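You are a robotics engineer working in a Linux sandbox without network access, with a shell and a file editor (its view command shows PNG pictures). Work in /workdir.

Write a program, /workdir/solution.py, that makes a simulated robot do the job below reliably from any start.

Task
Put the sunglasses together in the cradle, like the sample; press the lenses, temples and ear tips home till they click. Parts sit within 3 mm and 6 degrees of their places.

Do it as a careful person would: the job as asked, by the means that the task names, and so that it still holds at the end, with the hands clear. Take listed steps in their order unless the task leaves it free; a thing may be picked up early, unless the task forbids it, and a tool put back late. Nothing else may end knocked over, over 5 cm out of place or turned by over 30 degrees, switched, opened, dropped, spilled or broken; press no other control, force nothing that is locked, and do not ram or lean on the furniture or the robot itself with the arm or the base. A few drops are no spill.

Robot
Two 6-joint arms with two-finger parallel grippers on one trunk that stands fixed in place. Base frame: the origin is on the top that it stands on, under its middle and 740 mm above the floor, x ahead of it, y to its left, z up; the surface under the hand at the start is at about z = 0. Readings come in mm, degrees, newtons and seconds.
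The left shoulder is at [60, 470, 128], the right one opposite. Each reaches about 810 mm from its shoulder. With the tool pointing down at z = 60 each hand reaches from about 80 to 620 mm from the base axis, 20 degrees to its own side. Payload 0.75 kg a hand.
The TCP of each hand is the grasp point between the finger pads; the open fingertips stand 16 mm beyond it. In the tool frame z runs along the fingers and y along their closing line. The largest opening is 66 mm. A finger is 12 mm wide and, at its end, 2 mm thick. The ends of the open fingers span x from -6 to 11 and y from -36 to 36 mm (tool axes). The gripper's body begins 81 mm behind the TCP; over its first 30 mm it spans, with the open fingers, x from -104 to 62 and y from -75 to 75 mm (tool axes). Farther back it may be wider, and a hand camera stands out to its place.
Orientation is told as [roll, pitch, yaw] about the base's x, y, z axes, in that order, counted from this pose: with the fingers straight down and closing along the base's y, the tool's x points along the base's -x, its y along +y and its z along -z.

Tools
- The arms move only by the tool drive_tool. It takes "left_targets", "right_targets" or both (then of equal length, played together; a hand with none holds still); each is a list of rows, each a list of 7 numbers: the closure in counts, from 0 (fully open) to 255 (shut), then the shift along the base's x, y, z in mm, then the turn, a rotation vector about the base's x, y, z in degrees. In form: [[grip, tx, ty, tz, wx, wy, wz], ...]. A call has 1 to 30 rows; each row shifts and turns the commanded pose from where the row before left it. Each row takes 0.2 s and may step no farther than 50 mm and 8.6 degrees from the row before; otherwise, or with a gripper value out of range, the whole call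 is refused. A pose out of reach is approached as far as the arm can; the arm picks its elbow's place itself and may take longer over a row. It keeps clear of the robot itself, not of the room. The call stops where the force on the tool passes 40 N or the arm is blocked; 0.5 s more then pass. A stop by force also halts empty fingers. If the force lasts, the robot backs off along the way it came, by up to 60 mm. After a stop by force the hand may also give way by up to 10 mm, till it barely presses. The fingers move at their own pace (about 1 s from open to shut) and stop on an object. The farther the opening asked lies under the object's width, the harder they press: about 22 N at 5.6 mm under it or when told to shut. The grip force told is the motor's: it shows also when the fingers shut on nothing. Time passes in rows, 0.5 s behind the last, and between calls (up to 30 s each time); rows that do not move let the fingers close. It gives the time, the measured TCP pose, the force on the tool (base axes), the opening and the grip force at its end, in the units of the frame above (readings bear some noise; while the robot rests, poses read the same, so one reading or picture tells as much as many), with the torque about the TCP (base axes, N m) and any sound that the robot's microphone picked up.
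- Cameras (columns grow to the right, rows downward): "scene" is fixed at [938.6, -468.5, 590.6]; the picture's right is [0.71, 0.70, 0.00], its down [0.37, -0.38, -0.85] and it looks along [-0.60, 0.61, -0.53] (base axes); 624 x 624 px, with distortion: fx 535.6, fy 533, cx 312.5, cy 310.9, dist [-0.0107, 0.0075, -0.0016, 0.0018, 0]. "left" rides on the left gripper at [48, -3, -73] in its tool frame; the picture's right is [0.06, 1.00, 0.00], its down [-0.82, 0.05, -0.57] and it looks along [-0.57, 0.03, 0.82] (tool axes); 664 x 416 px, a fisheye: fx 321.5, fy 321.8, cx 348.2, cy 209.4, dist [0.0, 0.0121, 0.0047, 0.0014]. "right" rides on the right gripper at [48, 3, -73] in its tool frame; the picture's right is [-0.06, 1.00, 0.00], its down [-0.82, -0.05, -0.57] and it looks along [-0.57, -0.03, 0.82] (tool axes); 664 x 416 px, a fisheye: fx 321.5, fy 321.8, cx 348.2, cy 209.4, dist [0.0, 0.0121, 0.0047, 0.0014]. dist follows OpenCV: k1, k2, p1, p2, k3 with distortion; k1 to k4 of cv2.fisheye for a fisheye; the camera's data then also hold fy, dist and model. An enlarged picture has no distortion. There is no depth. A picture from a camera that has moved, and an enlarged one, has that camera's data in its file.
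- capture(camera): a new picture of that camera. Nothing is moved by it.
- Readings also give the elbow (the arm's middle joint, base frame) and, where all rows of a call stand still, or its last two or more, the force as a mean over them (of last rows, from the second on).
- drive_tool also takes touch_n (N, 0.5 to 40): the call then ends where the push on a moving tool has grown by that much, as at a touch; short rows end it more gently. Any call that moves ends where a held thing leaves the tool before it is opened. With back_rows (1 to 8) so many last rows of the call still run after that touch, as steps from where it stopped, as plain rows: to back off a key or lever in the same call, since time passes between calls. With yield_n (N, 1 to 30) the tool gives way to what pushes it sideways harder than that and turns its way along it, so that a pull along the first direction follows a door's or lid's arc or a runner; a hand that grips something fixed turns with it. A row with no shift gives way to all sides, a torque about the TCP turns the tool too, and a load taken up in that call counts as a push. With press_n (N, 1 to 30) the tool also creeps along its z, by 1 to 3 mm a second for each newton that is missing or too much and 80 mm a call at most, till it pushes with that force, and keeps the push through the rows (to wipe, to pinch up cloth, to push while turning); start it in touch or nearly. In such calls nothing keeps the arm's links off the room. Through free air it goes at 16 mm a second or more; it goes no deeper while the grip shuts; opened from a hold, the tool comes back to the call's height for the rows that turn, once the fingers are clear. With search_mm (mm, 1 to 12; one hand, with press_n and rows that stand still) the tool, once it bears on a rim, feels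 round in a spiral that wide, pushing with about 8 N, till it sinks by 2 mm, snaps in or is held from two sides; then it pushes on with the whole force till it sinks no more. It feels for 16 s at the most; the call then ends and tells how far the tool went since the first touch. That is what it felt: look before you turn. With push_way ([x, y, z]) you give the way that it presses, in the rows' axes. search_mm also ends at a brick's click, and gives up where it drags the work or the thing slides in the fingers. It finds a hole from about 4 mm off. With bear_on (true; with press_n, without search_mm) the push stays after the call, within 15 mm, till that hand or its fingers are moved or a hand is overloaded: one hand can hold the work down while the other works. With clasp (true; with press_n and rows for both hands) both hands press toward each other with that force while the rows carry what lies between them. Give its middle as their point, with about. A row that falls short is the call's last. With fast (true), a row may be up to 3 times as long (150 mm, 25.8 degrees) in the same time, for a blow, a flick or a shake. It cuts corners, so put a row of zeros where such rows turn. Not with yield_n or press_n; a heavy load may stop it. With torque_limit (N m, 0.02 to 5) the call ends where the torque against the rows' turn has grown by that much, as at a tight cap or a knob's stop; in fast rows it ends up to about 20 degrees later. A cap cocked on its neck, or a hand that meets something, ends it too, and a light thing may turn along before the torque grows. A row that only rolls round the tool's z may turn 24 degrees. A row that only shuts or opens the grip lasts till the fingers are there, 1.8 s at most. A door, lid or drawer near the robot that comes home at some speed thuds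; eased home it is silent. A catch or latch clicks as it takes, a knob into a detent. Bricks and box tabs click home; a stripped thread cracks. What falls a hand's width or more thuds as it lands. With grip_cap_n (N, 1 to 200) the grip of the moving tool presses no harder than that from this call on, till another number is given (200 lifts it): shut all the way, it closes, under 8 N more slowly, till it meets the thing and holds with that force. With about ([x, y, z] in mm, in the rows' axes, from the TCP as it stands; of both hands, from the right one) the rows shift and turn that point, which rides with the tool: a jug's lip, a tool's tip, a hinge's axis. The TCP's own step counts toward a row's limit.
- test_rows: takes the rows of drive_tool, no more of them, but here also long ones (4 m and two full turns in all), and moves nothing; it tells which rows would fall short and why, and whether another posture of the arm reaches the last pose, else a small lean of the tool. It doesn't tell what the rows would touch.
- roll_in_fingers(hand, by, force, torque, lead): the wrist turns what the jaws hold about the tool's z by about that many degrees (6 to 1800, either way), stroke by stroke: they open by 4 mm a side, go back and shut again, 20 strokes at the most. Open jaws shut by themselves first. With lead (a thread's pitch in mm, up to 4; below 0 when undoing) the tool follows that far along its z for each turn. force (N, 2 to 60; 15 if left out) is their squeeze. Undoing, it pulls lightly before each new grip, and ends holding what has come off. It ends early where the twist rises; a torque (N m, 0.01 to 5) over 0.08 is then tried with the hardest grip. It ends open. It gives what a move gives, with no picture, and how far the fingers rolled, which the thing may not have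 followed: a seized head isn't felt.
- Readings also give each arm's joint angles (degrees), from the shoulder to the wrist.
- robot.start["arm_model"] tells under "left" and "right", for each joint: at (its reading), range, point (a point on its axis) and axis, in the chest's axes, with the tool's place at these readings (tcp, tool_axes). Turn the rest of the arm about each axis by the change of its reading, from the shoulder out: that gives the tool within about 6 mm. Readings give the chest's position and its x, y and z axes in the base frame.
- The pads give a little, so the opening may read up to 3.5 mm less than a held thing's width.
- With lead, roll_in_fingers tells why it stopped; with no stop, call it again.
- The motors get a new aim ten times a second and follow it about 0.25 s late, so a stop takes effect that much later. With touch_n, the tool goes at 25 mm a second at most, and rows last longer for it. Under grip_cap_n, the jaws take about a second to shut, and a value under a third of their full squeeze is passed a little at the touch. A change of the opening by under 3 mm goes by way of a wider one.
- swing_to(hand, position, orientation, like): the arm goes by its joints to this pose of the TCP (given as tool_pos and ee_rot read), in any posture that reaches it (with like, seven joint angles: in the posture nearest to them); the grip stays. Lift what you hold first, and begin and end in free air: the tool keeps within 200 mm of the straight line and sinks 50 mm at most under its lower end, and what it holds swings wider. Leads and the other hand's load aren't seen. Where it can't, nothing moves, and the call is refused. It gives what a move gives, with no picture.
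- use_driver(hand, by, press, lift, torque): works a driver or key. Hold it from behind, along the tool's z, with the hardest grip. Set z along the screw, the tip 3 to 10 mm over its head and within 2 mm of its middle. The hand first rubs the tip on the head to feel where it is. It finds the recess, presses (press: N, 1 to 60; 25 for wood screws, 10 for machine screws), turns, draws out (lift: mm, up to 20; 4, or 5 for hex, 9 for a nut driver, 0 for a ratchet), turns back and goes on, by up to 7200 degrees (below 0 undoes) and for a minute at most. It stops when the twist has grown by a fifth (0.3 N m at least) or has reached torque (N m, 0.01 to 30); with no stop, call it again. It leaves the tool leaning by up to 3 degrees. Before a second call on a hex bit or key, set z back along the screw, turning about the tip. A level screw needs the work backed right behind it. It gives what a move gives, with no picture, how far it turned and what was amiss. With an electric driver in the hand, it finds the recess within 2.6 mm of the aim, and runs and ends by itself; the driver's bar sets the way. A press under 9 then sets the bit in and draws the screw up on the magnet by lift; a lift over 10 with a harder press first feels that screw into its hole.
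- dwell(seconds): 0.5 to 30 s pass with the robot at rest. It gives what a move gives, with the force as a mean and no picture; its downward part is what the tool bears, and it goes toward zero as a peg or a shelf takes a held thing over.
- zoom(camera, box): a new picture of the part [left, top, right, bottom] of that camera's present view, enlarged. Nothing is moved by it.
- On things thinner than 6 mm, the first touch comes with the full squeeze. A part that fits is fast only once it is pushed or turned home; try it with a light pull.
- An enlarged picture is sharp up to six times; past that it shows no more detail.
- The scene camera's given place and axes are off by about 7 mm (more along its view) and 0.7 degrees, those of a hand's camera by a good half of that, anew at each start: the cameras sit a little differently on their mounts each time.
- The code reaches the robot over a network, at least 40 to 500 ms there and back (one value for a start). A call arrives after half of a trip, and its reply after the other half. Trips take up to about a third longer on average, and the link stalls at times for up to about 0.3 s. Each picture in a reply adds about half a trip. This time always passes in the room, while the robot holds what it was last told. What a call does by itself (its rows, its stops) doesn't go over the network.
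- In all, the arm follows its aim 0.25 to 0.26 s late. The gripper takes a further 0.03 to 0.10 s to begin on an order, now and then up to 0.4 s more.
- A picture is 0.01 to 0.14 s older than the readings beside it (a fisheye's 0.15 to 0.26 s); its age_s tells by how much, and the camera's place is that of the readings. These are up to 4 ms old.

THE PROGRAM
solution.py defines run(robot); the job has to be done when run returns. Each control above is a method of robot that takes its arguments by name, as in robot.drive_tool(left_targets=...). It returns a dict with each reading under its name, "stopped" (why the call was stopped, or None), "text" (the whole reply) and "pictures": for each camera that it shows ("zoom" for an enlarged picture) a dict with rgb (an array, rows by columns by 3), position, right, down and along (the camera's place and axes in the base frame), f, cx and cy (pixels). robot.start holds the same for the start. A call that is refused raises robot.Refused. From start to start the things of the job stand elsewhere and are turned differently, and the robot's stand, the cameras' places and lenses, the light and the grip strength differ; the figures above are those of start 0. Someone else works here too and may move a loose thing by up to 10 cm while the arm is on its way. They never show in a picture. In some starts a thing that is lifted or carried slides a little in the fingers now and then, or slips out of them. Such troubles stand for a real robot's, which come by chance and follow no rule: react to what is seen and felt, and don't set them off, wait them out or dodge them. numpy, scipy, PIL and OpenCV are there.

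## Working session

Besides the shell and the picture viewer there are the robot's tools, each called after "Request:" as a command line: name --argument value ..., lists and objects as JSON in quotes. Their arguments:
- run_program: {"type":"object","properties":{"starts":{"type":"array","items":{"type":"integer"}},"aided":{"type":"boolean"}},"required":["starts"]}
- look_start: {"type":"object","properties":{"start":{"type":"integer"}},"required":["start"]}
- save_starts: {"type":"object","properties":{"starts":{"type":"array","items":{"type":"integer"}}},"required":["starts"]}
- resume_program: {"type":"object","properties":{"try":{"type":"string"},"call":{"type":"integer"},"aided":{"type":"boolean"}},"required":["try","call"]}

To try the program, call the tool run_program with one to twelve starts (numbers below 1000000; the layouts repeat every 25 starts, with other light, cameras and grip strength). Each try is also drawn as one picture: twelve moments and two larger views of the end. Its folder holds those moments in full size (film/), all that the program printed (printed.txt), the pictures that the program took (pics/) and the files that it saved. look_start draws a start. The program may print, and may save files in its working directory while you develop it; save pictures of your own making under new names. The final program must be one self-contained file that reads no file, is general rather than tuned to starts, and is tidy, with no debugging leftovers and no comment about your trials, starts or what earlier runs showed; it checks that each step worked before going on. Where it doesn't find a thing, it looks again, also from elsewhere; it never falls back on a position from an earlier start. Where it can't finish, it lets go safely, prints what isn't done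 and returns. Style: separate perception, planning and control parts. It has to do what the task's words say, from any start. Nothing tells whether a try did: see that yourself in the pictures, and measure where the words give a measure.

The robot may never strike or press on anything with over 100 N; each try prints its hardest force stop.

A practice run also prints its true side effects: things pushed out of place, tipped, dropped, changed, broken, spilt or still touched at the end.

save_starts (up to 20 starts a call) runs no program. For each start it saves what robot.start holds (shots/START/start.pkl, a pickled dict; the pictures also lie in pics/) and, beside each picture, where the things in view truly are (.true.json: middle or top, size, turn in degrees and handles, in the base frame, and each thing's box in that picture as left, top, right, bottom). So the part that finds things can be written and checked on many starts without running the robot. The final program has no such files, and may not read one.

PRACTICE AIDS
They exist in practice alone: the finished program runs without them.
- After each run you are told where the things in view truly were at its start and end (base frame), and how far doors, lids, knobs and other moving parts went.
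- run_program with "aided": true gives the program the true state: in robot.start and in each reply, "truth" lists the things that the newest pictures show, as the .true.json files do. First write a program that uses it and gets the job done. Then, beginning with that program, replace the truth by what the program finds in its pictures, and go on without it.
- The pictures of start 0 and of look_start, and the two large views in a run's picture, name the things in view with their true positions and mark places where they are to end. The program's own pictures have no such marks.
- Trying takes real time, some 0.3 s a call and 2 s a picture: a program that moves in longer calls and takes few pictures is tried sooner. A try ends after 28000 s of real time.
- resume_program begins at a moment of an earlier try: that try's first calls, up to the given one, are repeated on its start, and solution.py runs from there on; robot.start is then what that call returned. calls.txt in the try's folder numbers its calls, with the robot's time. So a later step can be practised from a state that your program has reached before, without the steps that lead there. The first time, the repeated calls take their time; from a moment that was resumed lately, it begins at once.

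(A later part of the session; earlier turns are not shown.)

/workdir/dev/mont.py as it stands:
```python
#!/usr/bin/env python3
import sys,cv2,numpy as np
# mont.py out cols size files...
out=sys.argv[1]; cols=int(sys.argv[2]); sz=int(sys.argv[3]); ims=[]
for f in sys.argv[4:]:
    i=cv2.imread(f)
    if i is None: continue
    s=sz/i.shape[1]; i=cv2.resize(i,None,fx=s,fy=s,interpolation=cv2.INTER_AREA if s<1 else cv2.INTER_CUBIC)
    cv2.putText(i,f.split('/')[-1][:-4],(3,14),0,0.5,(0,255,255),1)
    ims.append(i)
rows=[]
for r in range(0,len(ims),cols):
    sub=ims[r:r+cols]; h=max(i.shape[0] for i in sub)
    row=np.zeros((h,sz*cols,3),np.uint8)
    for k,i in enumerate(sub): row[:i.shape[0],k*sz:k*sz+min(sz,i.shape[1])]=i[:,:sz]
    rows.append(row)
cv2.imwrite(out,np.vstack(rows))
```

```bash
cd /workdir; cat src/g_eyes.py; cat dev/h.py dev/aid.py dev/lib2.py dev/p1.py dev/p2.py
```

```text
class Eyes:
    """Takes pictures of things and corrects the world by them."""

    def __init__(self, robot, world):
        self.robot, self.world = robot, world
        self.views = {name: Picture(data) for name, data in robot.start["pictures"].items()}

    def enlarge(self, camera, points, margin):
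        """A picture that reaches a margin beyond those points that are in view."""
        view, local = self.views[camera], carry(inverse(self.world.camera(camera).pose), points)
        local = local[(local[:, 2] > 0.62 * np.linalg.norm(local, axis=1)) & view.holds(view.project(local))]
        local = local if len(local) else np.array([30 * Z])
        flat = local[:, :2] / local[:, 2:]
        middle = (flat.min(0) + flat.max(0)) / 2
        half = max(np.ptp(flat, axis=0).max() / 2 + margin / local[:, 2].mean(), view.size[0] / view.focal[0] / 12)
        corners = np.sort(view.project(np.c_[oblong(*middle, half, half), np.ones(4)]), axis=0)
        frame = corners[1:3].clip(0, view.size).ravel().tolist()
        # A picture is older than its readings, so the arm has to rest first.
        self.world.note(self.robot.dwell(seconds=0.5))
        return Picture(self.robot.zoom(camera=camera, box=frame)["pictures"]["zoom"])

    def corners(self, names):
        return np.vstack([carry(self.world.pose(name), SHAPES[name].coloured) for name in names])

    def unsureness(self, camera, name):
        """The standard deviation, in mm, of a thing's place before a camera."""
        doubt = self.world.belief.doubt(self.world.camera(camera).inverse() @ self.world.estimate(name))
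        return np.sqrt(np.linalg.eigvalsh(doubt[:3, :3])[-1])

    def look(self, camera, name, points=None, margin=10.0):
        """Take a picture of a thing, or of some points on it, and fit it."""
        points = self.corners([name]) if points is None else points
        return self.fit(camera, self.enlarge(camera, points, margin + 2.5 * self.unsureness(camera, name)), name)

    def look_at_fingers(self, side):
        tips = FINGERTIP + np.outer((-0.5, 0.5), Y) * self.world.openings[side]
        return self.fit(side, self.enlarge(side, carry(self.world.tool(side), tips), 24), side)

    def fit(self, camera, picture, name):
        """Fit a thing to a picture and, if it is found, learn from that."""
        world, placed = self.world, self._placed(camera, name)
        shape, where = placed[0]
        middle = shape.centres.mean(0)
        ray = middle - inverse(where)[:3, 3]
        world.belief.assume("misfit", pose(), spread(0, 0))
        across = 0.08 + 0.0008 * norm(ray)
        world.belief.loosen("misfit", spread((across, across, 0.004 * norm(ray)), (0.3, 0.3, 0.1)), pose(facing(ray), middle))
        estimate = world.camera(camera).inverse() @ world.estimate(name) @ world.belief["misfit"]
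        fit, before = Fit(picture, placed, world.belief.doubt(estimate)), world.snapshot()
        if fit.in_view:
            world.belief.learn(estimate, fit.twist, fit.information)
            fit.polish(self._placed(camera, name)[1:])
            world.restore(before)
        if fit.found:
            world.belief.learn(estimate, fit.twist, fit.information)
        return fit

    def track(self, camera, name, points=None, margin=10.0):
        """Look at a thing that may have shifted a little. False if it should be in view and is not."""
        world, before = self.world, self.world.snapshot()
        fit, base = self.look(camera, name, points, margin), world.parents[name]
        if fit.found or not fit.in_view:
            return True
        if base in PARTS and PARTS[name].kind != "lens" and self.fit(camera, fit.picture, base).found:
            self.fit(camera, fit.picture, name)
            return True
        world.belief.loosen(world.root(name), spread((3, 3, 0), (0, 0, 2)))
        world.belief.loosen(name, spread(1, (2, 2, 4)))
        if self.fit(camera, fit.picture, name).support > 0.55:
            return True
        world.restore(before)
        return False

    def look_at_load(self, side):
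        """Look at what a hand holds. Its pose in the hand is taken anew only if it is seen to have slid."""
        world, name, before = self.world, self.world.load(side), self.world.snapshot()
        picture = self.enlarge(side, self.corners([name]), 12)
        pinch = inverse(world.belief.poses[name]) @ pose(None, FINGERTIP)
        for scale, swing in [(1, 0), (3, 0)] + [(3, way * angle) for angle in range(12, 90, 12) for way in (1, -1)]:
            world.belief.poses[name] = world.belief.poses[name] @ pinch @ pose(turn(Y * swing * DEG)) @ inverse(pinch)
            world.belief.loosen(name, scale * spread((1, 0.3, 1), (1, 3, 1)), pinch)
            fit = self.fit(side, picture, name)
            found = fit.found and (swing == 0 or fit.support > 0.65)
            if not found or fit.travel() < 0.5:
                world.restore(before)
            if found:
                return

    def _placed(self, camera, name):
        eye, bodies = inverse(self.world.camera(camera).pose), self.world.bodies()
        bodies.pop((camera, "hand"), None)
        return [(shape, eye @ frame) for shape, frame in [bodies.pop(name), *bodies.values()]]

    def search(self, camera, names, least_score):
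        """Look for things anywhere in a camera's view. Tells which were found."""
        world, found, view = self.world, [], None
        world.note(self.robot.dwell(seconds=0.5))
        picture = Picture(self.robot.capture(camera=camera)["pictures"][camera])
        for name in names:
            view = view or TableView(picture, world.camera(camera).pose, self._beside_fingers(camera))
            before, guesses = world.snapshot(), []
            for rest in resting_poses(name):
                rest = shifted(rest, 5 * Z * (name in PARTS))
                world.lay(name, rest)
                marks = [(kind, carry(world.pose(member), points)) for member in world.family(name)
                         for kind, points in MARKS.get(member, ()) if kind != CLEAR or member not in world.parents.values()]
                guesses += [(score, place @ rest) for score, place in view.candidates(marks)]
            world.restore(before)
            guesses = sorted((guess for guess in guesses if not self._taken(name, guess[1])), key=lambda guess: -guess[0])
            self.guesses = guesses  # DEV
            if guesses and guesses[0][0] > least_score:
                if self._confirm(camera, name, [guess for guess in guesses if guess[0] > 0.7 * guesses[0][0]]):
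                    found, view = found + [name], None
        return found

    def _beside_fingers(self, camera):
        """A mask of the view that the camera's own fingers leave."""
        view = self.views[camera]
        free = np.ones(view.size[::-1], np.float32)
        for corners, _ in fingers(self.world.openings[camera]).solids[:2] if camera in SIDES else ():
            local = carry(inverse(self.world.belief.poses[camera, "camera"]), corners)
            pixels = view.project(np.linspace(local[:, None], local, 6).reshape(-1, 3))
            cv2.fillConvexPoly(free, cv2.convexHull(pixels.astype(np.int32)), 0)
        return cv2.erode(free, np.ones((13, 13)))

    def _taken(self, name, frame):
        """Whether something that looks alike is known to be there."""
        alike = [other for other in self.world.parents if other != name and other.split()[-1] in ("sample", name.split()[-1])]
        return any(norm(difference(frame, self.world.pose(other))[:2]) < (70 if other == "sample" else 25) for other in alike)

    def _confirm(self, camera, name, guesses):
        """Try scored poses of a thing on a closer picture, and keep the one that fits best."""
        world, before, results = self.world, self.world.snapshot(), []
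        world.lay(name, guesses[0][1])
        members = [member for member in world.family(name) if member in MARKS]
        picture = self.enlarge(camera, self.corners(members), 15)
        for score, frame in guesses:
            if norm(difference(frame, guesses[0][1])[:2]) < 120:
                world.restore(before)
                world.lay(name, frame)
                estimate = world.camera(camera).inverse() @ world.estimate(name) @ pose(frame[:3, :3].T)
                world.belief.learn(estimate, np.zeros(6), np.diag(spread((7, 7, 20), (20, 20, 6)) ** -2))
                fits = [self.fit(camera, picture, member) for member in members]
                support = np.average([fit.support for fit in fits], weights=[len(fit.outline.points) + 1 for fit in fits])
                results.append((support, score, world.snapshot()))
        support, _, best = max(results, key=lambda result: result[0] + result[1] / 2)
        sure = support > 0.65 or name == "sample"
        world.restore(best if sure else before)
        return sure


# ---- dev harness
import pickle,os,time,traceback
np.set_printoptions(suppress=True,precision=2,linewidth=200)
_print=print; LOGF=[]
def print(*a):
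    s=' '.join(map(str,a))
    if not LOGF: LOGF.append(open('log.txt','w'))
    LOGF[0].write(s+'\n'); LOGF[0].flush()
    if not s.startswith((' ','CHECKPOINT','TRANSFER')) or ('EXTRA' in s and "['heard: snap']" not in s): _print(s[:260] if 'Traceback' not in s else s[-700:])
class Proxy:
    def __init__(s,robot,n=0): s.r=robot; s.n=n; s.log=[]; s.start=robot.start; s.Refused=robot.Refused; s.pics=[]
    def __getattr__(s,k):
        f=getattr(s.r,k)
        def call(**a):
            try: r=f(**a)
            except s.Refused as e: print('REFUSED',k,e); raise
            s.n+=1; s.last=r
            s.log.append((s.n,k,a,{x:v for x,v in r.items() if x not in('pictures','text')}))
            for p in r.get('pictures',{}).values(): s.pics.append((s.n,a.get('camera'),{x:v for x,v in p.items() if x!='rgb'}))
            ex=[l for l in r['text'].split('\n') if l and not l.startswith(('t:','left_','right_','chest','left joints','right joints'))]
            if (ex or r.get('stopped')) and k not in('zoom','capture'): print(f'  [{s.n}] EXTRA',ex,r.get('stopped'))
            return r
        return call
def state_of(w): return dict(poses=dict(w.belief.poses),slots=dict(w.belief.slots),cov=w.belief.covariance.copy(),parents=dict(w.parents),joints=dict(w.joints),openings=dict(w.openings),clicks=w.clicks)
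def set_state(w,s):
    w.belief.poses,w.belief.slots,w.belief.covariance,w.parents,w.joints,w.openings=dict(s['poses']),dict(s['slots']),s['cov'].copy(),dict(s['parents']),dict(s['joints']),dict(s['openings'])
STUDIES=[]; NUDGES=[]
_fit=Eyes.fit; _confirm=Eyes._confirm; _search=Eyes.search; _mount=Job.mount; _nudge=Arm.nudge
def fit_(s,camera,picture,name):
    n=s.robot.pics[-1][0]; quiet=getattr(s,'quiet',None) is not None
    if not STUDIES or STUDIES[-1]['n']!=n: STUDIES.append(dict(n=n,camera=camera,names=[name],state=state_of(s.world))); s.im=bgr(picture)
    f=_fit(s,camera,picture,name)
    if f.found or not quiet: draw(s.im,picture,f.outline,nudged(f.guess,f.twist))
    cv2.putText(s.im,f'{n} {camera}',(4,s.im.shape[0]-6),0,.7,(0,255,255),2); cv2.imwrite(f'ov_{n:04d}.jpg',s.im)
    if quiet: s.quiet.append(f'{f.support:.2f}')
    else: print(f'  [{n}] {camera[0]} sees {name} {f.support:.2f}{"" if f.found else "!"} n{len(f.outline.points)} {fmt(f.twist)}',f'tr {f.travel():.2f}' if f.in_view else '')
    return f
def confirm_(s,camera,name,guesses):
    s.quiet=[]; r=_confirm(s,camera,name,guesses); F=s.world.pose(name) if r else guesses[0][1]
    print(f'  [{s.robot.n}] {camera[0]} confirm {name} {r} score {s.guesses[0][0]:.2f}',' '.join(s.quiet),F[:3,3].round(),round(yaw_of(F)/DEG),round(tilt_of(F)/DEG)); s.quiet=None; return r
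def search_(s,camera,names,least):
    STUDIES.append(dict(n=s.robot.n+2,camera=camera,names=list(names),state=state_of(s.world),search=True)); return _search(s,camera,names,least)
def save(j,name):
    print('CHECKPOINT',name,j.robot.n,'t',j.robot.log and [l[3]['t'] for l in j.robot.log if 't' in l[3]][-1])
    pickle.dump(dict(n=j.robot.n,start=j.robot.start,world=state_of(j.world),job={k:v for k,v in j.__dict__.items() if k in('mounted',)},arms={h:{k:v for k,v in a.__dict__.items() if k not in('robot','world','linkage')} for h,a in j.arms.items()}),open(f'ck_{j.robot.n}.pkl','wb'))
def mount_(j,name): save(j,name); return _mount(j,name)
def nudge_(a,way,point,may_touch=False):
    d=dict(n=a.robot.n+1,side=a.side,way=way,point=point,touch=may_touch,q0=a.joints,aim0=a.aim,sag=a.sag); _nudge(a,way,point,may_touch); NUDGES.append(dict(d,q1=a.joints,aim1=a.aim))
Eyes.fit=fit_; Eyes._confirm=confirm_; Eyes.search=search_; Job.mount=mount_; Arm.nudge=nudge_
CK=None
def main(j): j.run()
def run(robot):
    t0=time.time()
    if CK:
        d=pickle.load(open(CK,'rb')); r=Proxy(robot,d['n']); r.start=d['start']; j=Job(r); set_state(j.world,d['world']); j.world.clicks=d['world'].get('clicks',0); j.__dict__.update(d['job']); j.prepare=lambda:None
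        for h,a in j.arms.items(): a.__dict__.update(d['arms'][h])
    else: r=Proxy(robot); j=Job(r)
    j.robot=r
    try: main(j)
    except Exception: print(traceback.format_exc())
    finally:
        print('END mounted',len(j.mounted),'clicks',j.world.clicks,'calls',r.n,'real',round(time.time()-t0),'cpu',round(time.process_time()))
        pickle.dump(dict(log=r.log,pics=r.pics,studies=STUDIES,nudges=NUDGES,start=r.start),open('log.pkl','wb'))
def fmt(d): return f'{d[:3].round(2)} {(d[3:]/DEG).round(1)}'
def truth_poses(truth):
    out={}; T={t['name']:t for t in truth if 'size' in t}
    F=lambda t,z:flat_pose(*t['centre'][:2],z,t['yaw']*DEG)
    if 'frame cradle' in T: out['cradle']=F(T['frame cradle'],14)
    if 'mounted sample' in T: out['sample']=F(T['mounted sample'],30)
    if 'sunglasses frame' in T: t=T['sunglasses frame']; out['frame']=F(t,t['centre'][2]-6.5)@pose(None,[0,-1.2,0])
    if 'left tinted lens' in T: out['lens tray']=F(T['left tinted lens'],0)@pose(None,[-44,44.3,0])
    if 'left temple' in T: out['temple tray']=F(T['left temple'],0)@pose(None,[39.3,-44.6,0])
    return out
def put_truth(world,truth):
    for n,F in truth_poses(truth).items():
        if n in world.parents: continue
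        world.put(n,None,F,spread(2,(8,8,2)) if n=='frame' else spread((2,2,.1),(.05,.05,1)))
        for k,p in TRAY_PLACES.get(n,{}).items(): world.put(k,n,pose(None,p),spread((.4,.4,.1),(.2,.2,.5)))
def draw(im,pic,o,M,reach=4,mag=3):
    if len(o.points)==0: return im
    U,n,_=o.seen(pic,M); d,ok=find_edges(pic,U,n,o.colours,np.full(len(U),float(reach)))
    for u,t,k in zip(U.clip(-1e4,1e4),(U+n*d[:,None]*mag).clip(-1e4,1e4),ok):
        if k: cv2.line(im,tuple((u*8).astype(int)),tuple((t*8).astype(int)),(0,255,255),1,cv2.LINE_AA,3)
        cv2.circle(im,tuple((u*8).astype(int)),8,(255,255,0) if k else (255,0,255),-1,cv2.LINE_AA,3)
    return im
def bgr(pic): return np.ascontiguousarray(pic.rgb[:,:,::-1].astype(np.uint8))
import sys,pickle,json,glob,time,os
for f in sorted(glob.glob('/workdir/src/*.py')): exec(compile(open(f).read(),f,'exec'))
exec(open('/workdir/dev/aid.py').read())
np.set_printoptions(suppress=True,precision=2,linewidth=200)
def sheet(ims,cols,sz,f='/tmp/m.jpg'):
    ims=[cv2.resize(i,(sz,int(sz*ims[0].shape[0]/ims[0].shape[1])),interpolation=cv2.INTER_AREA) for i in ims]
    while len(ims)%cols: ims.append(ims[0]*0)
    cv2.imwrite(f,np.vstack([np.hstack(ims[i:i+cols]) for i in range(0,len(ims),cols)]))
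def moves(run,h,T0=None):
    L=pickle.load(open(f'/workdir/runs/{run}/log.pkl','rb')); K=Linkage(L['start'],h); T=T0; out=[]
    for n,k,a,r in L['log']:
        if k=='swing_to' and a['hand']==h: T=pose(Rotation.from_euler('xyz',a['orientation'],degrees=True).as_matrix()@TOOL_DOWN,a['position'])
        if k=='drive_tool' and h+'_targets' in a and T is not None:
            for row in a[h+'_targets']: T=pose(turn(np.array(row[4:])*DEG)@T[:3,:3],T[:3,3]+row[1:4])
        if h+'_tool_pos' in r and T is not None:
            q=K.read(r); out.append((n,k,a,K.solve(T,q),q,r,T))
    return K,out
def set_state(w,s):
    w.belief.poses,w.belief.slots,w.belief.covariance,w.parents,w.joints,w.openings=dict(s['poses']),{k:v for k,v in s['slots'].items() if k in s['poses']},s['cov'].copy(),dict(s['parents']),dict(s['joints']),dict(s['openings'])
def fmt(d): return f'{d[:3].round(2)} {(d[3:]/DEG).round(2)}'
def load_run(run):
    d=sorted(glob.glob(f'/workdir/runs/{run}*'))[0]; L=pickle.load(open(d+'/log.pkl','rb')); L['dir']=d
    files={}
    for f in sorted(glob.glob(d+'/pics/*.json')):
        j=json.load(open(f)); files.setdefault((tuple(j['position']),j['f'],j['cx'],j.get('age_s')),f[:-5]+'.png')
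    L['P']={n:(files.get((tuple(p['position']),p['f'],p['cx'],p.get('age_s'))),p) for n,c,p in L['pics']}
    return L
def pic_of(L,n):
    f,p=L['P'][n]; return Picture(dict(p,rgb=cv2.imread(f)[:,:,::-1]))
exec(open('/workdir/dev/lib2.py').read())
for s in (map(int,sys.argv[1:]) if sys.argv[1:] else range(25)):
    st=pickle.load(open(f'/workdir/shots/{s}/start.pkl','rb')); w=World(st); put_truth(w,pickle.load(open(f'/workdir/shots/{s}/truth.pkl','rb'))); t0=time.time()
    print(f'{s:2d}',end=' |')
    for kind in ('frame','lens','temple','ear tip'):
        todo=[n for n in PARTS if PARTS[n].kind==kind]
        while todo:
            O=[o for o in (Planner(w,n).next_transfer() for n in todo) if o]
            if not O:
                for n in todo: print('  -------------  ',end='|'); w.put(n,PARTS[n].seat.parent,PARTS[n].seat.pose,spread(1,1))
                break
            o=max(O,key=lambda o:norm(w.locate(PARTS[o.name].seat)[:2,3]-w.linkages[o.side].shoulder[:2])); n=o.name
            for k in range(3):
                print(f'{n[0].upper()}{o.side[0]} w{o.grip.width:2.0f} {np.arcsin(-o.grip.tool[2,0])/DEG:3.0f} {o.cost:3.1f}',end='>' if o.goal.parent is None else '|')
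                w.put(n,o.goal.parent,o.goal.pose,spread(1,1))
                if o.goal.parent: break
                o=Planner(w,n).next_transfer()
            todo.remove(n)
    print(f'{time.time()-t0:.1f}')
exec(open('/workdir/dev/lib2.py').read())
s=int(sys.argv[1]); n=sys.argv[2]
st=pickle.load(open(f'/workdir/shots/{s}/start.pkl','rb')); w=World(st); put_truth(w,pickle.load(open(f'/workdir/shots/{s}/truth.pkl','rb')))
for k,p in PARTS.items():
    if p.kind==PARTS[n].kind: break
    w.put(k,p.seat.parent,p.seat.pose,spread(1,1))
P=Planner(w,n); o=Place(w.parents[n],w.belief.poses[n],7); seat=PARTS[n].seat
for t in P.options(o,seat,.3*P.strains(o)+P.strains(seat))[:7]:
    R=P.rooms[t.side]; out=''
    for pl in (o,seat):
        T=w.locate(pl)@t.grip.tool; out+=' || '+str((w.solve(t.side,T)/DEG).round().astype(int))
        for T in (T,shifted(T,Z*40),backed(T,t.retreat)):
            q=w.solve(t.side,T); out+=' '+(str(np.round(R.gaps(q,t.grip.width+10)).astype(int)) if R.allows(q) else 'NA')
    print(t.side,t.grip.width,round(np.arcsin(-t.grip.tool[2,0])/DEG),round(carry(t.grip.tool,FINGERTIP)[2]),t.retreat,round(t.cost,1),out)
```

```bash
cd /workdir; ls runs/021_start5 | grep -v ov_ ; awk '/CHECKPOINT left ear tip/,0' runs/021_start5/log.txt | cut -c1-260 | head -90
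```

```text
calls.txt
ck_135.pkl
ck_172.pkl
ck_210.pkl
ck_295.pkl
ck_56.pkl
ck_87.pkl
film
film.png
log.pkl
log.txt
pics
printed.txt
solution.py
CHECKPOINT left ear tip 295 t 311.6
TRANSFER left ear tip left 10 48 1.73 left temple
  [299] l sees left ear tip 1.00 n168 [ 0.07  1.83 -0.15] [0.5 0.2 0. ] tr 1.15
  [303] l sees left ear tip 1.00 n220 [-0.22  0.71 -0.06] [ 0.2  0.1 -0.1] tr 0.30
     settle [-6.23 -1.94 -6.93]
     settle [-0.63 -0.12 -0.05]
     settle [-4.12 -1.42 -3.38]
     settle [-1.04 -0.79  0.29]
   width 8.8
  [309] l sees left ear tip 0.90 n123 [0.43 0.24 0.17] [-1.5 -1.3  2.5] tr 0.91
  [312] l sees left ear tip 0.98 n132 [-0.08  0.08 -0.09] [ 0.1  0.3 -0.4] tr 0.12
  [314] l sees left temple 0.97 n83 [-0.37 -0.43 -0.12] [-0.  -0.1  0.2] tr 0.63
  [317] l sees left temple 0.96 n95 [ 0.1   0.31 -0.11] [-0.1 -0.  -0. ] tr 0.29
     settle [-0.17 -0.06 -9.27]
     settle [-0.01  0.48 -1.64]
     settle [1.04 1.37 0.57]
     settle [ 0.59  0.54 -1.06]
     settle [0.39 1.76 0.44]
     settle [-1.03  0.44  0.78]
     settle [-0.21 -0.89  4.07]
     settle [-1.07 -2.35  2.64]
     settle [ 0.1   0.63 -0.87]
     settle [ 0.5   0.35 -0.55]
   lower (0, 0) [-1.01 -0.45 13.06]
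  [329] EXTRA ['heard: pop'] None
   lower (0, 0) [-1.66 -2.34 12.07]
   lower (0, 0) [-1.13 -2.24 11.87]
   lower (0, 0) [-0.52 -2.76 11.9 ]
  [335] l sees left ear tip 1.00 n136 [-0.11  0.05 -0.1 ] [ 0.1  0.4 -0.6] tr 0.11
  [337] l sees left temple 0.33! n71 [1.12 1.13 0.01] [-0.1  0.2 -0.4] tr 2.01
  [337] l sees frame 0.00! n0 [0. 0. 0.] [0. 0. 0.] 
  [337] l sees left temple 0.61 n76 [-2.3  -0.86 -0.  ] [ 1.3 -2.1 -0.7] tr 6.77
  [340] l sees left temple 0.08! n86 [-0.17  0.17 -0.11] [ 0.1 -0.3  0.1] tr 0.64
  [340] l sees frame 0.00! n0 [0. 0. 0.] [0. 0. 0.] 
  [340] l sees left temple 0.76 n89 [0.95 5.29 0.28] [-1.4 -1.1  2.3] tr 5.17
     settle [  5.03  -4.49 -13.87]
     settle [ 1.7  -1.36 -1.85]
     settle [-0.49  0.61 -1.06]
     settle [-0.32  0.12  0.25]
   lower (0, 0) [ 1.43 -0.57 15.18]
   lower (0, 0) [ 1.31 -1.85 13.57]
   lower (0, 0) [ 1.48 -2.26 13.21]
   lower (0, 0) [ 0.6  -1.2  12.89]
  [351] l sees left ear tip 0.99 n138 [-0.03 -0.04 -0.11] [-0.3  0.1 -0.7] tr 0.12
  [353] l sees left temple 0.23! n64 [-0.66 -5.56  0.86] [-0.4 -0.9  1.2] tr 4.28
  [353] l sees frame 0.00! n0 [0. 0. 0.] [0. 0. 0.] 
  [353] l sees left temple 0.63 n66 [-1.06  0.81  0.36] [ 1.8 -2.3 -1.7] tr 5.59
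  [356] l sees left temple 0.60 n90 [ 2.32 -3.61  1.65] [-1.1 -0.5  7. ] tr 1.01
     settle [-0.16 -0.62 -7.33]
     settle [-1.22 -1.68  1.55]
     settle [-0.68  0.65  0.6 ]
     settle [-0.27  0.5   1.05]
     settle [-0.15  0.57  0.85]
     settle [0.3  0.4  1.29]
     settle [-0.01  0.7   0.28]
     settle [-0.12  0.82  0.08]
     settle [0.88 1.61 0.  ]
     settle [1.4  1.22 0.78]
   lower (0, 1.3) [ 1.12  1.3  11.11]
   lower (0, 1.3) [ 0.74 -0.2  11.  ]
   lower (0, 1.3) [ 2.44 -1.52  9.79]
  [370] EXTRA ['heard: snap'] None
   press 2 [ 1.55 -1.3   4.32]
   press 5 [ 0.96 -0.28  4.26]
   press 8 [0.89 0.84 3.88]
   press 12 [1.68 3.1  3.33]
   press 16 [-0.17  6.26  0.01]
   press 20 [-1.66 11.23 -4.16]
left ear tip: it does not click
TRANSFER left ear tip left 9.8 50 3.12 left temple
  [380] l sees left ear tip 0.48! n141 [-0.3  -1.38  2.36] [-0.8  1.1  2.8] tr 2.94
  [380] l sees left ear tip 0.80 n132 [-1.59  3.6   8.28] [9.2 2.3 2.6] tr 8.47
left ear tip: it has slid in the fingers
TRANSFER left ear tip left 9.8 41 3.14 left temple
  [384] l sees left ear tip 0.96 n123 [-0.03  0.74  1.79] [ 1.3 -0.2 -1.8] tr 1.84
  [386] l sees left temple 0.09! n87 [-0.1   1.88  0.11] [ 0.7  0.9 -1.7] tr 1.56
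  [386] l sees frame 0.00! n0 [0. 0. 0.] [0. 0. 0.] 
  [386] l sees left temple 0.65 n92 [ 5.42 10.75 -0.2 ] [ 2.  -4.  -4.5] tr 8.41
  [389] l sees left temple 0.42! n102 [ 2.28 -2.34  0.51] [-0.9 -0.5  4.4] tr 1.08
  [389] l sees frame 0.00! n0 [0. 0. 0.] [0. 0. 0.] 
  [389] l sees left temple 0.73 n103 [-0.25  6.24  0.33] [-0.3 -1.7  0.6] tr 4.47
     settle [ 2.77 -6.11 -5.76]
     settle [-1.78 -3.12  0.39]
     settle [-0.09  0.87 -1.26]
     settle [ 0.75 -0.09  3.14]
     settle [ 0.98  0.37 -9.64]
     settle [ 0.52  0.38 -2.07]
     settle [ 0.53  0.27 -2.09]
     settle [ 0.01  1.57 -3.31]
     settle [0.85 0.68 2.71]
```

```bash
cd /workdir; grep -n "CHECKPOINT\|TRANSFER" runs/021_start7/log.txt; awk '/CHECKPOINT right temple/,0' runs/021_start7/log.txt | cut -c1-260 | head -70
```

```text
13:CHECKPOINT frame 51 t 50.3
15:TRANSFER frame left 16.7 0 0.62 cradle
32:CHECKPOINT left lens 84 t 88.5
33:TRANSFER left lens right 37.2 0 0.46 None
49:TRANSFER left lens left 37.2 4 0.9 frame
78:CHECKPOINT right lens 156 t 169.0
79:TRANSFER right lens right 37.2 0 0.47 None
95:TRANSFER right lens left 37.2 12 1.36 frame
120:CHECKPOINT right temple 223 t 247.2
121:TRANSFER right temple left 11.9 -20 3.21 frame
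CHECKPOINT right temple 223 t 247.2
TRANSFER right temple left 11.9 -20 3.21 frame
  [227] l sees right temple 0.43! n99 [1.83 1.03 0.46] [ 0.  -0.1  0.1] tr 1.94
  [227] l sees right temple 0.74 n82 [3.96 1.51 0.19] [ 0.7 -3.   0.3] tr 1.80
  [231] l sees right temple 0.51 n196 [-0.15  0.28  2.9 ] [ 0.   0.5 -0.4] tr 0.32
     settle [ 0.72  2.96 -4.99]
     settle [-1.12  1.54 -1.01]
     settle [ 0.66 -0.1   0.21]
     settle [ 0.3  1.8 -4.4]
     settle [ 0.55 -0.1  -0.34]
   width 11.2
  [238] l sees right temple 0.44! n134 [-2.05 -1.1  -0.38] [-2.5  3.4  0.3] tr 4.53
  [240] l sees right temple 0.33! n133 [-4.59 -0.58 -1.55] [-1.4  6.5  0.4] tr 6.63
  [240] l sees right temple 0.36! n121 [-5.09 -1.71 -1.91] [-1.9  6.7 -0.1] tr 6.74
  [240] l sees right temple 0.23! n179 [ 2.4  -3.15  0.22] [-2.8 -8.4 -1.2] tr 8.12
  [240] l sees right temple 0.41! n157 [ 2.35 -0.58  1.07] [-0.8 -6.6  1. ] tr 8.96
  [240] l sees right temple 0.24! n204 [-5.6   0.71 -2.96] [-1.1  0.8  1.8] tr 3.31
  [240] l sees right temple 0.18! n155 [8.35 1.7  2.19] [  2.7 -16.1  -0.4] tr 14.05
  [240] l sees right temple 0.15! n232 [-8.76  1.13  0.05] [-0.9  7.9  0.8] tr 6.44
  [240] l sees right temple 0.13! n106 [ 9.24 -1.8   0.07] [ -5.5 -19.1  -0.7] tr 13.99
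  [240] l sees right temple 0.20! n240 [0.24 2.22 1.08] [ 0.7 -7.2 -0.1] tr 3.53
  [240] l sees right temple 0.14! n118 [13.58  1.45 -0.69] [  3.4 -28.4   0.2] tr 13.00
  [240] l sees right temple 0.06! n234 [-0.5   1.66 -0.49] [0.3 0.3 0.5] tr 1.70
  [240] l sees right temple 0.09! n89 [14.66  1.33  1.98] [  1.4 -17.1   0.6] tr 10.14
  [240] l sees right temple 0.07! n231 [ 3.02  1.45 -3.12] [ 0.4 -7.1  0.4] tr 5.34
  [240] l sees right temple 0.00! n95 [0. 0. 0.] [0. 0. 0.] tr 0.00
  [240] l sees right temple 0.13! n239 [ 4.56  0.76 10.31] [ 0.3 -5.7  0.3] tr 10.61
  [240] l sees right temple 0.00! n94 [0. 0. 0.] [0. 0. 0.] tr 0.00
  [244] l sees right temple 0.57 n136 [-3.09 -2.42  2.59] [-2.   3.9  0.5] tr 2.07
  [246] l sees frame 0.90 n68 [0.46 0.06 0.55] [ 0.  -0.1  0. ] tr 0.41
  [249] l sees frame 0.00! n4 [0. 0. 0.] [0. 0. 0.] 
     settle [  1.24   4.72 -21.09]
  [250] EXTRA ['heard: snap'] None
     settle [  0.48   4.85 -19.01]
     settle [ -0.5    5.56 -18.91]
     settle [ -1.57   6.83 -19.05]
     settle [ -1.87   7.84 -19.  ]
     settle [ 0.84 -2.31  3.99]
     settle [ 0.68 -2.13  4.09]
     settle [ 0.71 -1.67  4.17]
     settle [ 0.63 -1.15  4.21]
     settle [ 0.67 -1.03  4.15]
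   lower (0, 0) [ 0.88 -0.71  5.68]
     settle [ 1.29 -1.92  4.3 ]
  [264] EXTRA ['stopped in row 1 (left hand): the held thing left the tool; the commanded pose is now the measured one'] stopped in row 1 (left hand): the held thing left the tool; the commanded pose is now the measured one
right temple: the left arm stopped: stopped in row 1 (left hand): the held thing left the tool; the commanded pose is now the measured one
  [274] l confirm right temple False score 0.98 0.00 0.00 0.00 0.00 [  54. -144.    9.] -120 90
  [279] l confirm right temple True score 0.93 0.56 0.73 0.72 0.45 0.23 0.45 [507. -28.  11.] -116 88
  [283] r sees right temple 0.00! n218 [ 0.  0. -0.] [0. 0. 0.] tr 0.00
  [283] r sees right temple 0.01! n219 [-4.48  2.06 -2.97] [-1.2 -1.9 -0. ] tr 8.99
  [289] r confirm right temple False score 0.96 0.50 0.17 0.43 0.35 0.37 0.22 0.40 0.43 0.36 0.33 0.23 0.00 [508.  37.   9.] 48 90
  [294] r confirm right temple False score 0.97 0.48 0.31 0.49 0.36 0.24 0.22 0.47 0.37 [499.  34.   9.] 48 90
  [299] r confirm right temple False score 0.96 0.45 0.34 0.43 0.36 0.50 0.41 0.41 0.38 0.43 0.26 [581.  92.   9.] -138 90
  [304] r confirm right temple False score 0.96 0.40 0.33 0.44 0.21 0.27 0.46 0.33 0.54 0.23 0.41 0.31 0.53 [508.  16.   9.] 48 90
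  [309] r confirm right temple False score 0.71 0.29 0.49 0.38 0.30 0.51 0.29 0.61 0.36 0.00 0.00 [504.  27.   9.] 60 90
  [315] l confirm right temple False score 0.97 0.00 0.00 0.00 0.00 0.00 0.00 [  64. -368.    9.] 66 90
  [320] l confirm right temple True score 0.95 0.46 0.59 0.75 0.58 0.52 0.32 [507. -30.  15.] -112 87
Stopped: no arm can take the right temple to its seat. Not mounted: left temple, right temple, left ear tip, right ear tip
END mounted 3 clicks 3 calls 322 real 523 cpu 27
```

```bash
cd /workdir; python3 dev/mont.py /tmp/m.jpg 4 480 runs/021_start7/ov_0227.jpg runs/021_start7/ov_0231.jpg runs/021_start7/ov_0238.jpg runs/021_start7/ov_0244.jpg runs/021_start7/ov_0246.jpg runs/021_start7/ov_0249.jpg runs/021_start5/ov_0314.jpg runs/021_start5/ov_0317.jpg runs/021_start5/ov_0337.jpg runs/021_start5/ov_0340.jpg runs/021_start5/ov_0312.jpg runs/021_start5/ov_0353.jpg; cat src/d_edges.py src/d_search.py
```

```text
# ======================================================================================
# Perception: fitting a shape's outline to a picture.
# ======================================================================================

class Picture:
    """A camera picture with its lens model."""

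    def __init__(self, data):
        self.rgb = np.ascontiguousarray(data["rgb"], np.float32)
        self.focal = np.array([data["f"], data.get("fy", data["f"])], float)
        self.centre = np.array([data["cx"], data["cy"]], float)
        self.model = data.get("model", "pinhole")
        self.dist = np.array(data.get("dist", np.zeros(5)), float)
        self.told_pose = pose(Rotation.from_matrix(np.c_[data["right"], data["down"], data["along"]]).as_matrix(),
                              data["position"])
        self.size = np.array(self.rgb.shape[1::-1])

    def project(self, points):
        """Pixels of points in the camera's frame."""
        flat = points[..., :2] / np.maximum(points[..., 2:], 1e-3)
        square = (flat ** 2).sum(-1, keepdims=True)
        k = self.dist
        if self.model == "fisheye":
            radius = np.sqrt(square) + 1e-9
            angle = np.arctan(radius)
            flat = flat * angle / radius * np.polyval([k[3], k[2], k[1], k[0], 1], angle ** 2)
        elif self.model == "radial":
            skew = np.array([k[3], k[2]])
            flat = flat * (np.polyval([k[4], k[1], k[0], 1], square) + 2 * (flat @ skew)[..., None]) + square * skew
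        return flat * self.focal + self.centre

    def holds(self, pixels, margin=0):
        return ((pixels >= margin) & (pixels <= self.size - 1 - margin)).all(-1)

    def colours(self, pixels):
        return cv2.remap(self.rgb, pixels.astype(np.float32), None, cv2.INTER_LINEAR, borderMode=cv2.BORDER_REPLICATE)


def strength_of(colour, rgb):
    """A level that is higher on a colour than round it, in any light."""
    red, green, blue = np.moveaxis(np.log(rgb + 12), -1, 0)
    redness = red + 0.6 * blue - 1.6 * green
    return np.select([colour == RED, colour == GOLD, colour == GREEN], [redness, -redness, -redness - 0.3 * red],
                     -np.maximum(red, np.maximum(green, blue)))


class Outline:
    """Points on the outline of one of the (shape, pose in the camera) pairs, where a picture should show it."""

    def __init__(self, picture, placed, spacing=5.0):
        shape, where = placed[0]
        ends = carry(where, shape.points)[shape.edge_ends]
        sides = shape.edge_sides @ where[:3, :3].T
        facing = -np.einsum("esc,ec->es", sides, unit(ends.mean(1)))
        # At a grazing angle a glossy face mirrors the room and loses its colour.
        glossy = np.isin(shape.colours[shape.edge_owners], (RED, GOLD))
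        contour = (facing.max(1) > 0.42 * glossy) & (facing.min(1) <= 0.15 * glossy)
        contour &= shape.colours[shape.edge_owners] != PLAIN
        lengths = np.linalg.norm(unit(ends[:, 1]) - unit(ends[:, 0]), axis=1) * picture.focal[0] * contour
        marks = np.arange(spacing / 2, lengths.sum() - 1e-6, spacing)
        edge = np.searchsorted(np.cumsum(lengths), marks)
        share = ((np.cumsum(lengths)[edge] - marks) / lengths[edge])[:, None]
        points = ends[edge, 0] * (1 - share) + ends[edge, 1] * share
        inside = (points[:, 2] > 10) & picture.holds(picture.project(points), 6)
        edge, share, points = edge[inside], share[inside], points[inside]

        along = unit(ends[edge, 1] - ends[edge, 0])
        outward = unit(np.cross(along, points))
        flip = np.sign((outward * sides[edge].sum(1)).sum(1))[:, None]
        owner, depth = shape.edge_owners[edge], np.linalg.norm(points, axis=1)
        rays = unit(unit(points) + np.array([-2, 0.5, 4])[:, None, None] * outward * flip / picture.focal[0])
        nearest, colour = self._first_hits(placed, rays.reshape(-1, 3), np.tile(owner, 3))
        nearest, colour = nearest.reshape(3, -1), colour.reshape(3, -1)
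        alike = (colour == shape.colours[owner]) | ((colour == HOLLOW) & (shape.colours[owner] == RED))
        free = nearest > depth * (1 - 15 / picture.focal[0]) - 0.5
        keep = (free[0] | alike[0]) & free[1:].all(0) & ~alike[1:].any(0)
        self.points = carry(inverse(where), points[keep])
        self.tangents = (along * flip)[keep] @ where[:3, :3]
        self.colours = shape.colours[owner[keep]]
        self.ends, self.share = shape.edge_ends[edge[keep]], share[keep]  # DEV

    @staticmethod
    def _first_hits(placed, rays, owners):
        nearest, colours = np.full(len(rays), np.inf), np.full(len(rays), PLAIN)
        for number, (shape, where) in enumerate(placed):
            ray, solid, depth = shape.hits(inverse(where)[:3, 3], rays @ where[:3, :3])
            depth = np.where((solid == owners[ray]) & (number == 0), np.nan, depth)
            np.fmin.at(nearest, ray, depth)
            first = depth == nearest[ray]
            colours[ray[first]] = shape.colours[solid[first]]
        return nearest, colours

    def seen(self, picture, where):
        """The points' pixels, their outward normals, and how far each of the six motions moves them along these."""
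        points = carry(where, self.points)
        pixels = picture.project(points)
        slopes = (picture.project(points + 0.01 * where[:3, :3].T[:, None]) - pixels) / 0.01
        normals = unit(np.einsum("anp,na->np", slopes, self.tangents)[:, ::-1] * (1, -1))
        shifts = np.einsum("anp,np->na", slopes, normals)
        return pixels, normals, np.c_[shifts, np.cross(self.points, shifts)]


def find_edges(picture, spots, normals, colours, reach):
    """How far along each normal the picture shows an edge of that colour, and whether it shows one."""
    span = int(np.ceil(reach.max())) + 6
    steps = np.arange(-span, span + 1)
    track = spots[:, None] + steps[None, :, None] * normals[:, None]
    aside = (normals[:, ::-1] * [1, -1])[:, None]
    rgb = sum(picture.colours(track + aside * step) for step in (-1.3, 0, 1.3)) / 3
    kind = colours[:, None]
    level = strength_of(kind, rgb)
    step_height = cv2.filter2D(level, -1, np.array([[0.2, 0.4, 0.4, 0, -0.4, -0.4, -0.2]]))
    stroke_depth = np.minimum(level - np.roll(level, 4, 1), level - np.roll(level, -4, 1))
    strength = np.where(kind == STROKE, 1.5 * stroke_depth, np.where(kind == STEEL, np.abs(step_height), step_height))
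    peak = (strength >= np.roll(strength, 1, 1)) & (strength >= np.roll(strength, -1, 1))
    near = steps / (reach[:, None] + 1)
    score = np.tanh(strength / 0.45) * (1 - 0.5 * near ** 2) * (np.abs(near) <= 1) * peak
    best, rows = score.argmax(1).clip(5, 2 * span - 5), np.arange(len(spots))
    found = (score[rows, best] > 0) & (strength[rows, best] > 0.16)

    window = rgb[rows[:, None], best[:, None] + np.arange(-5, 6)]
    contrast = window[:, 1:3].mean(1) - window[:, 8:10].mean(1)
    slope = np.maximum(np.einsum("nsc,nc->ns", window[:, 1:-2] - window[:, 2:-1], contrast), 0)
    slope = np.maximum(slope - 0.25 * slope.max(1, keepdims=True), 0)
    fine = slope @ np.arange(-3.5, 4) / (slope.sum(1) + 1e-9)
    grey = window.mean(2)
    dip = np.maximum(np.minimum(grey[:, :1], grey[:, -1:]) - grey, 0) ** 2
    fine = np.where(colours == STROKE, dip @ np.arange(-5, 6) / (dip.sum(1) + 1e-9), fine)
    return steps[best] + fine, found


def likely_shifts(picture, spots, normals, colours, reach, count=3):
    """The shifts of a whole outline, up to reach pixels, that best lay it on edges of its colours."""
    scale = max(1.0, reach / 40)
    span = int(reach / scale) + 1
    score = np.zeros((2 * span + 1,) * 2, np.float32)
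    for colour in set(colours) - {STEEL}:
        rgb = cv2.erode(picture.rgb, np.ones((int(scale) | 1,) * 2)) if colour == STROKE else picture.rgb
        small = cv2.resize(rgb, None, fx=1 / scale, fy=1 / scale, interpolation=cv2.INTER_AREA)
        level = cv2.GaussianBlur(strength_of(np.array(colour), small), (0, 0), 0.9)
        level = np.pad(level, span + 1, mode="edge")
        down, right = np.gradient(level)
        bends = np.gradient(down)[0], *np.gradient(right)
        for (x, y), (nx, ny) in zip(((spots[colours == colour] + 0.5) / scale).astype(int) + 1, normals[colours == colour]):
            window = np.s_[y:y + 2 * span + 1, x:x + 2 * span + 1]
            if colour == STROKE:
                fall = -4 * (ny * ny * bends[0][window] + 2 * nx * ny * bends[1][window] + nx * nx * bends[2][window])
            else:
                fall = -nx * right[window] - ny * down[window] - np.abs(ny * right[window] - nx * down[window])
            score += np.clip(fall / 0.12, 0, 1)
    steps = np.stack(np.meshgrid(*[np.arange(-span, span + 1)] * 2), -1)
    score *= 1 - 0.2 * (steps ** 2).sum(-1) / span ** 2
    peaks = (score == cv2.dilate(score, np.ones((7, 7)))) & (score >= 0.6 * score.max())
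    return steps[peaks][np.argsort(-score[peaks])[:count]] * scale


class Fit:
    """A shape's pose in the camera as a picture shows it, found from a guess and that guess's covariance."""

    EDGE_NOISE, LEAST_SUPPORT = 1.5, 0.5

    def __init__(self, picture, placed, covariance):
        self.picture, self.covariance = picture, covariance
        (self.shape, self.guess), self.others = placed[0], placed[1:]
        self.twist, self.information, self.support = np.zeros(6), np.zeros((6, 6)), 0.0
        self.outline = outline = Outline(picture, placed)
        self.in_view = len(outline.points) >= 12
        if not self.in_view:
            return
        pixels, normals, slopes = outline.seen(picture, self.guess)
        centre = outline.points.mean(0)
        spot = picture.project(carry(self.guess, centre))
        drift = np.array([picture.project(carry(nudged(self.guess, step), centre)) - spot for step in 1e-4 * np.eye(6)]).T / 1e-4
        scatter = drift @ covariance @ drift.T
        reach = min(3 * np.sqrt(np.linalg.eigvalsh(scatter)[-1]), 280)
        gain = covariance @ drift.T @ np.linalg.inv(scatter + np.eye(2) * (2 + reach / 60) ** 2)
        for shift in likely_shifts(picture, pixels, normals, outline.colours, reach + 4):
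            twist, information, support = self._settle(outline, gain @ shift, covariance - gain @ drift @ covariance)
            if support >= self.support:
                self.twist, self.information, self.support = twist, information, support
            if support > 0.8:
                break

    @property
    def found(self):
        return self.in_view and self.support >= self.LEAST_SUPPORT

    def polish(self, others):
        """Fit again, with the outline of the pose found among the other things' new poses."""
        self.outline = Outline(self.picture, [(self.shape, nudged(self.guess, self.twist))] + others)
        self.in_view = len(self.outline.points) >= 12
        if self.in_view:
            doubt = np.linalg.inv(np.linalg.inv(self.covariance) + self.information / 50)
            self.twist, self.information, self.support = self._settle(self.outline, self.twist, doubt)

    def travel(self):
        """How far, in mm, the outline was seen to lie from the guess."""
        slopes = self.outline.seen(self.picture, self.guess)[2]
        return np.abs(slopes @ self.twist / np.linalg.norm(slopes[:, :3], axis=1)).max()

    def _settle(self, outline, twist, doubt):
        prior = np.linalg.inv(self.covariance)
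        pixels, normals, slopes = outline.seen(self.picture, nudged(self.guess, twist))
        reach = np.minimum(2.5 * np.sqrt(((slopes @ doubt) * slopes).sum(1)), 50) + 4
        while True:
            offsets, found = find_edges(self.picture, pixels, normals, outline.colours, reach)
            edges = pixels + normals * offsets[:, None]
            for strictness in (1.2, 2, 2.5):
                misses = ((edges - pixels) * normals).sum(1)
                weights = found / (1 + (strictness * misses / reach) ** 2) ** 2 / (self.EDGE_NOISE * reach / 3) ** 2
                information = slopes.T @ (slopes * weights[:, None])
                twist = twist + np.linalg.solve(information + prior, slopes.T @ (weights * misses) - prior @ twist)
                pixels, normals, slopes = outline.seen(self.picture, nudged(self.guess, twist))
            if reach.max() <= 3:
                slack = 0.8 + 0.15 * np.linalg.norm(slopes[:, :3], axis=1)
                agree = found & (np.abs(((edges - pixels) * normals).sum(1)) < slack)
                expected = self.picture.holds(pixels, 3) & (found | (outline.colours != STEEL))
                return twist, information, agree.sum() / max(expected.sum(), 0.6 * len(agree))
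            reach = np.maximum(reach * 0.65, 3)


class TableView:
    """A wide picture laid out as seen from above, in which to look for things by their marks."""

    CORNER, CELL, ROWS, COLUMNS, BORDER = np.array([-330, -600]), 3.0, 320, 400, 36

    def __init__(self, picture, eye, free):
        self.picture, self.eye, self.layers = picture, eye, {}
        rgb = cv2.GaussianBlur(picture.rgb, (0, 0), 0.7)
        level, redness = np.log(rgb[..., 1] + 12), strength_of(np.array(RED), rgb)
        ground = cv2.morphologyEx(level, cv2.MORPH_CLOSE, np.ones((int(60 * picture.focal[0] / eye[2, 3]) | 1,) * 2))
        dim = np.clip((ground - level - 0.4) / 0.4, 0, 1)
        reddish = np.clip((redness - np.median(redness) - 0.1) / 0.2, 0, 1) * (ground - level > 0.15)
        clear = (1 - np.maximum(dim, reddish)) * (level > np.percentile(level, 70) - 1)
        self.maps = cv2.dilate(np.dstack([reddish, dim * (1 - reddish), clear]) * free[..., None], np.ones((3, 3)))

    def layer(self, level):
        """The maps for points at one height, made tolerant by a few mm."""
        if level not in self.layers:
            cells = np.dstack(np.broadcast_arrays(*np.indices((self.ROWS, self.COLUMNS)), level))
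            points = cells * self.CELL + np.r_[self.CORNER, 0]
            pixels = self.picture.project(carry(inverse(self.eye), points)).astype(np.float32)
            maps = cv2.remap(self.maps, pixels, None, cv2.INTER_LINEAR)
            for share in (0.9, 0.7):
                maps = np.maximum(maps, share * cv2.dilate(maps, cv2.getStructuringElement(cv2.MORPH_CROSS, (3, 3))))
            self.layers[level] = [np.pad(maps[..., kind], self.BORDER) for kind in (REDDISH, DARK, CLEAR)]
        return self.layers[level]

    def candidates(self, marks, count=6):
        """Scores and poses on the table at which these marks match, the best first."""
        yaws, peaks = np.arange(0, 360, 6) * DEG, []
        for yaw in yaws:
            score = 1.0
            for kind, points in marks:
                cells = np.round(points @ turn(Z * yaw).T / self.CELL + (self.BORDER, self.BORDER, 0)).astype(int)
                score = score * sum(self.layer(z)[kind][x:x + self.ROWS, y:y + self.COLUMNS] for x, y, z in cells) / len(cells)
            for _ in range(3):
                spot = np.unravel_index(score.argmax(), score.shape)
                peaks.append((score[spot] ** (2 / len(marks)), flat_pose(*(self.CORNER + np.array(spot) * self.CELL), 0, yaw)))
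                cv2.circle(score, (int(spot[1]), int(spot[0])), 12, 0, -1)
        best = []
        for score, place in sorted(peaks, key=lambda peak: -peak[0]):
            if len(best) < count and all(norm(difference(place, other) / spread(25, 25)) > 1 for _, other in best):
                best.append((score, place))
        return best
```

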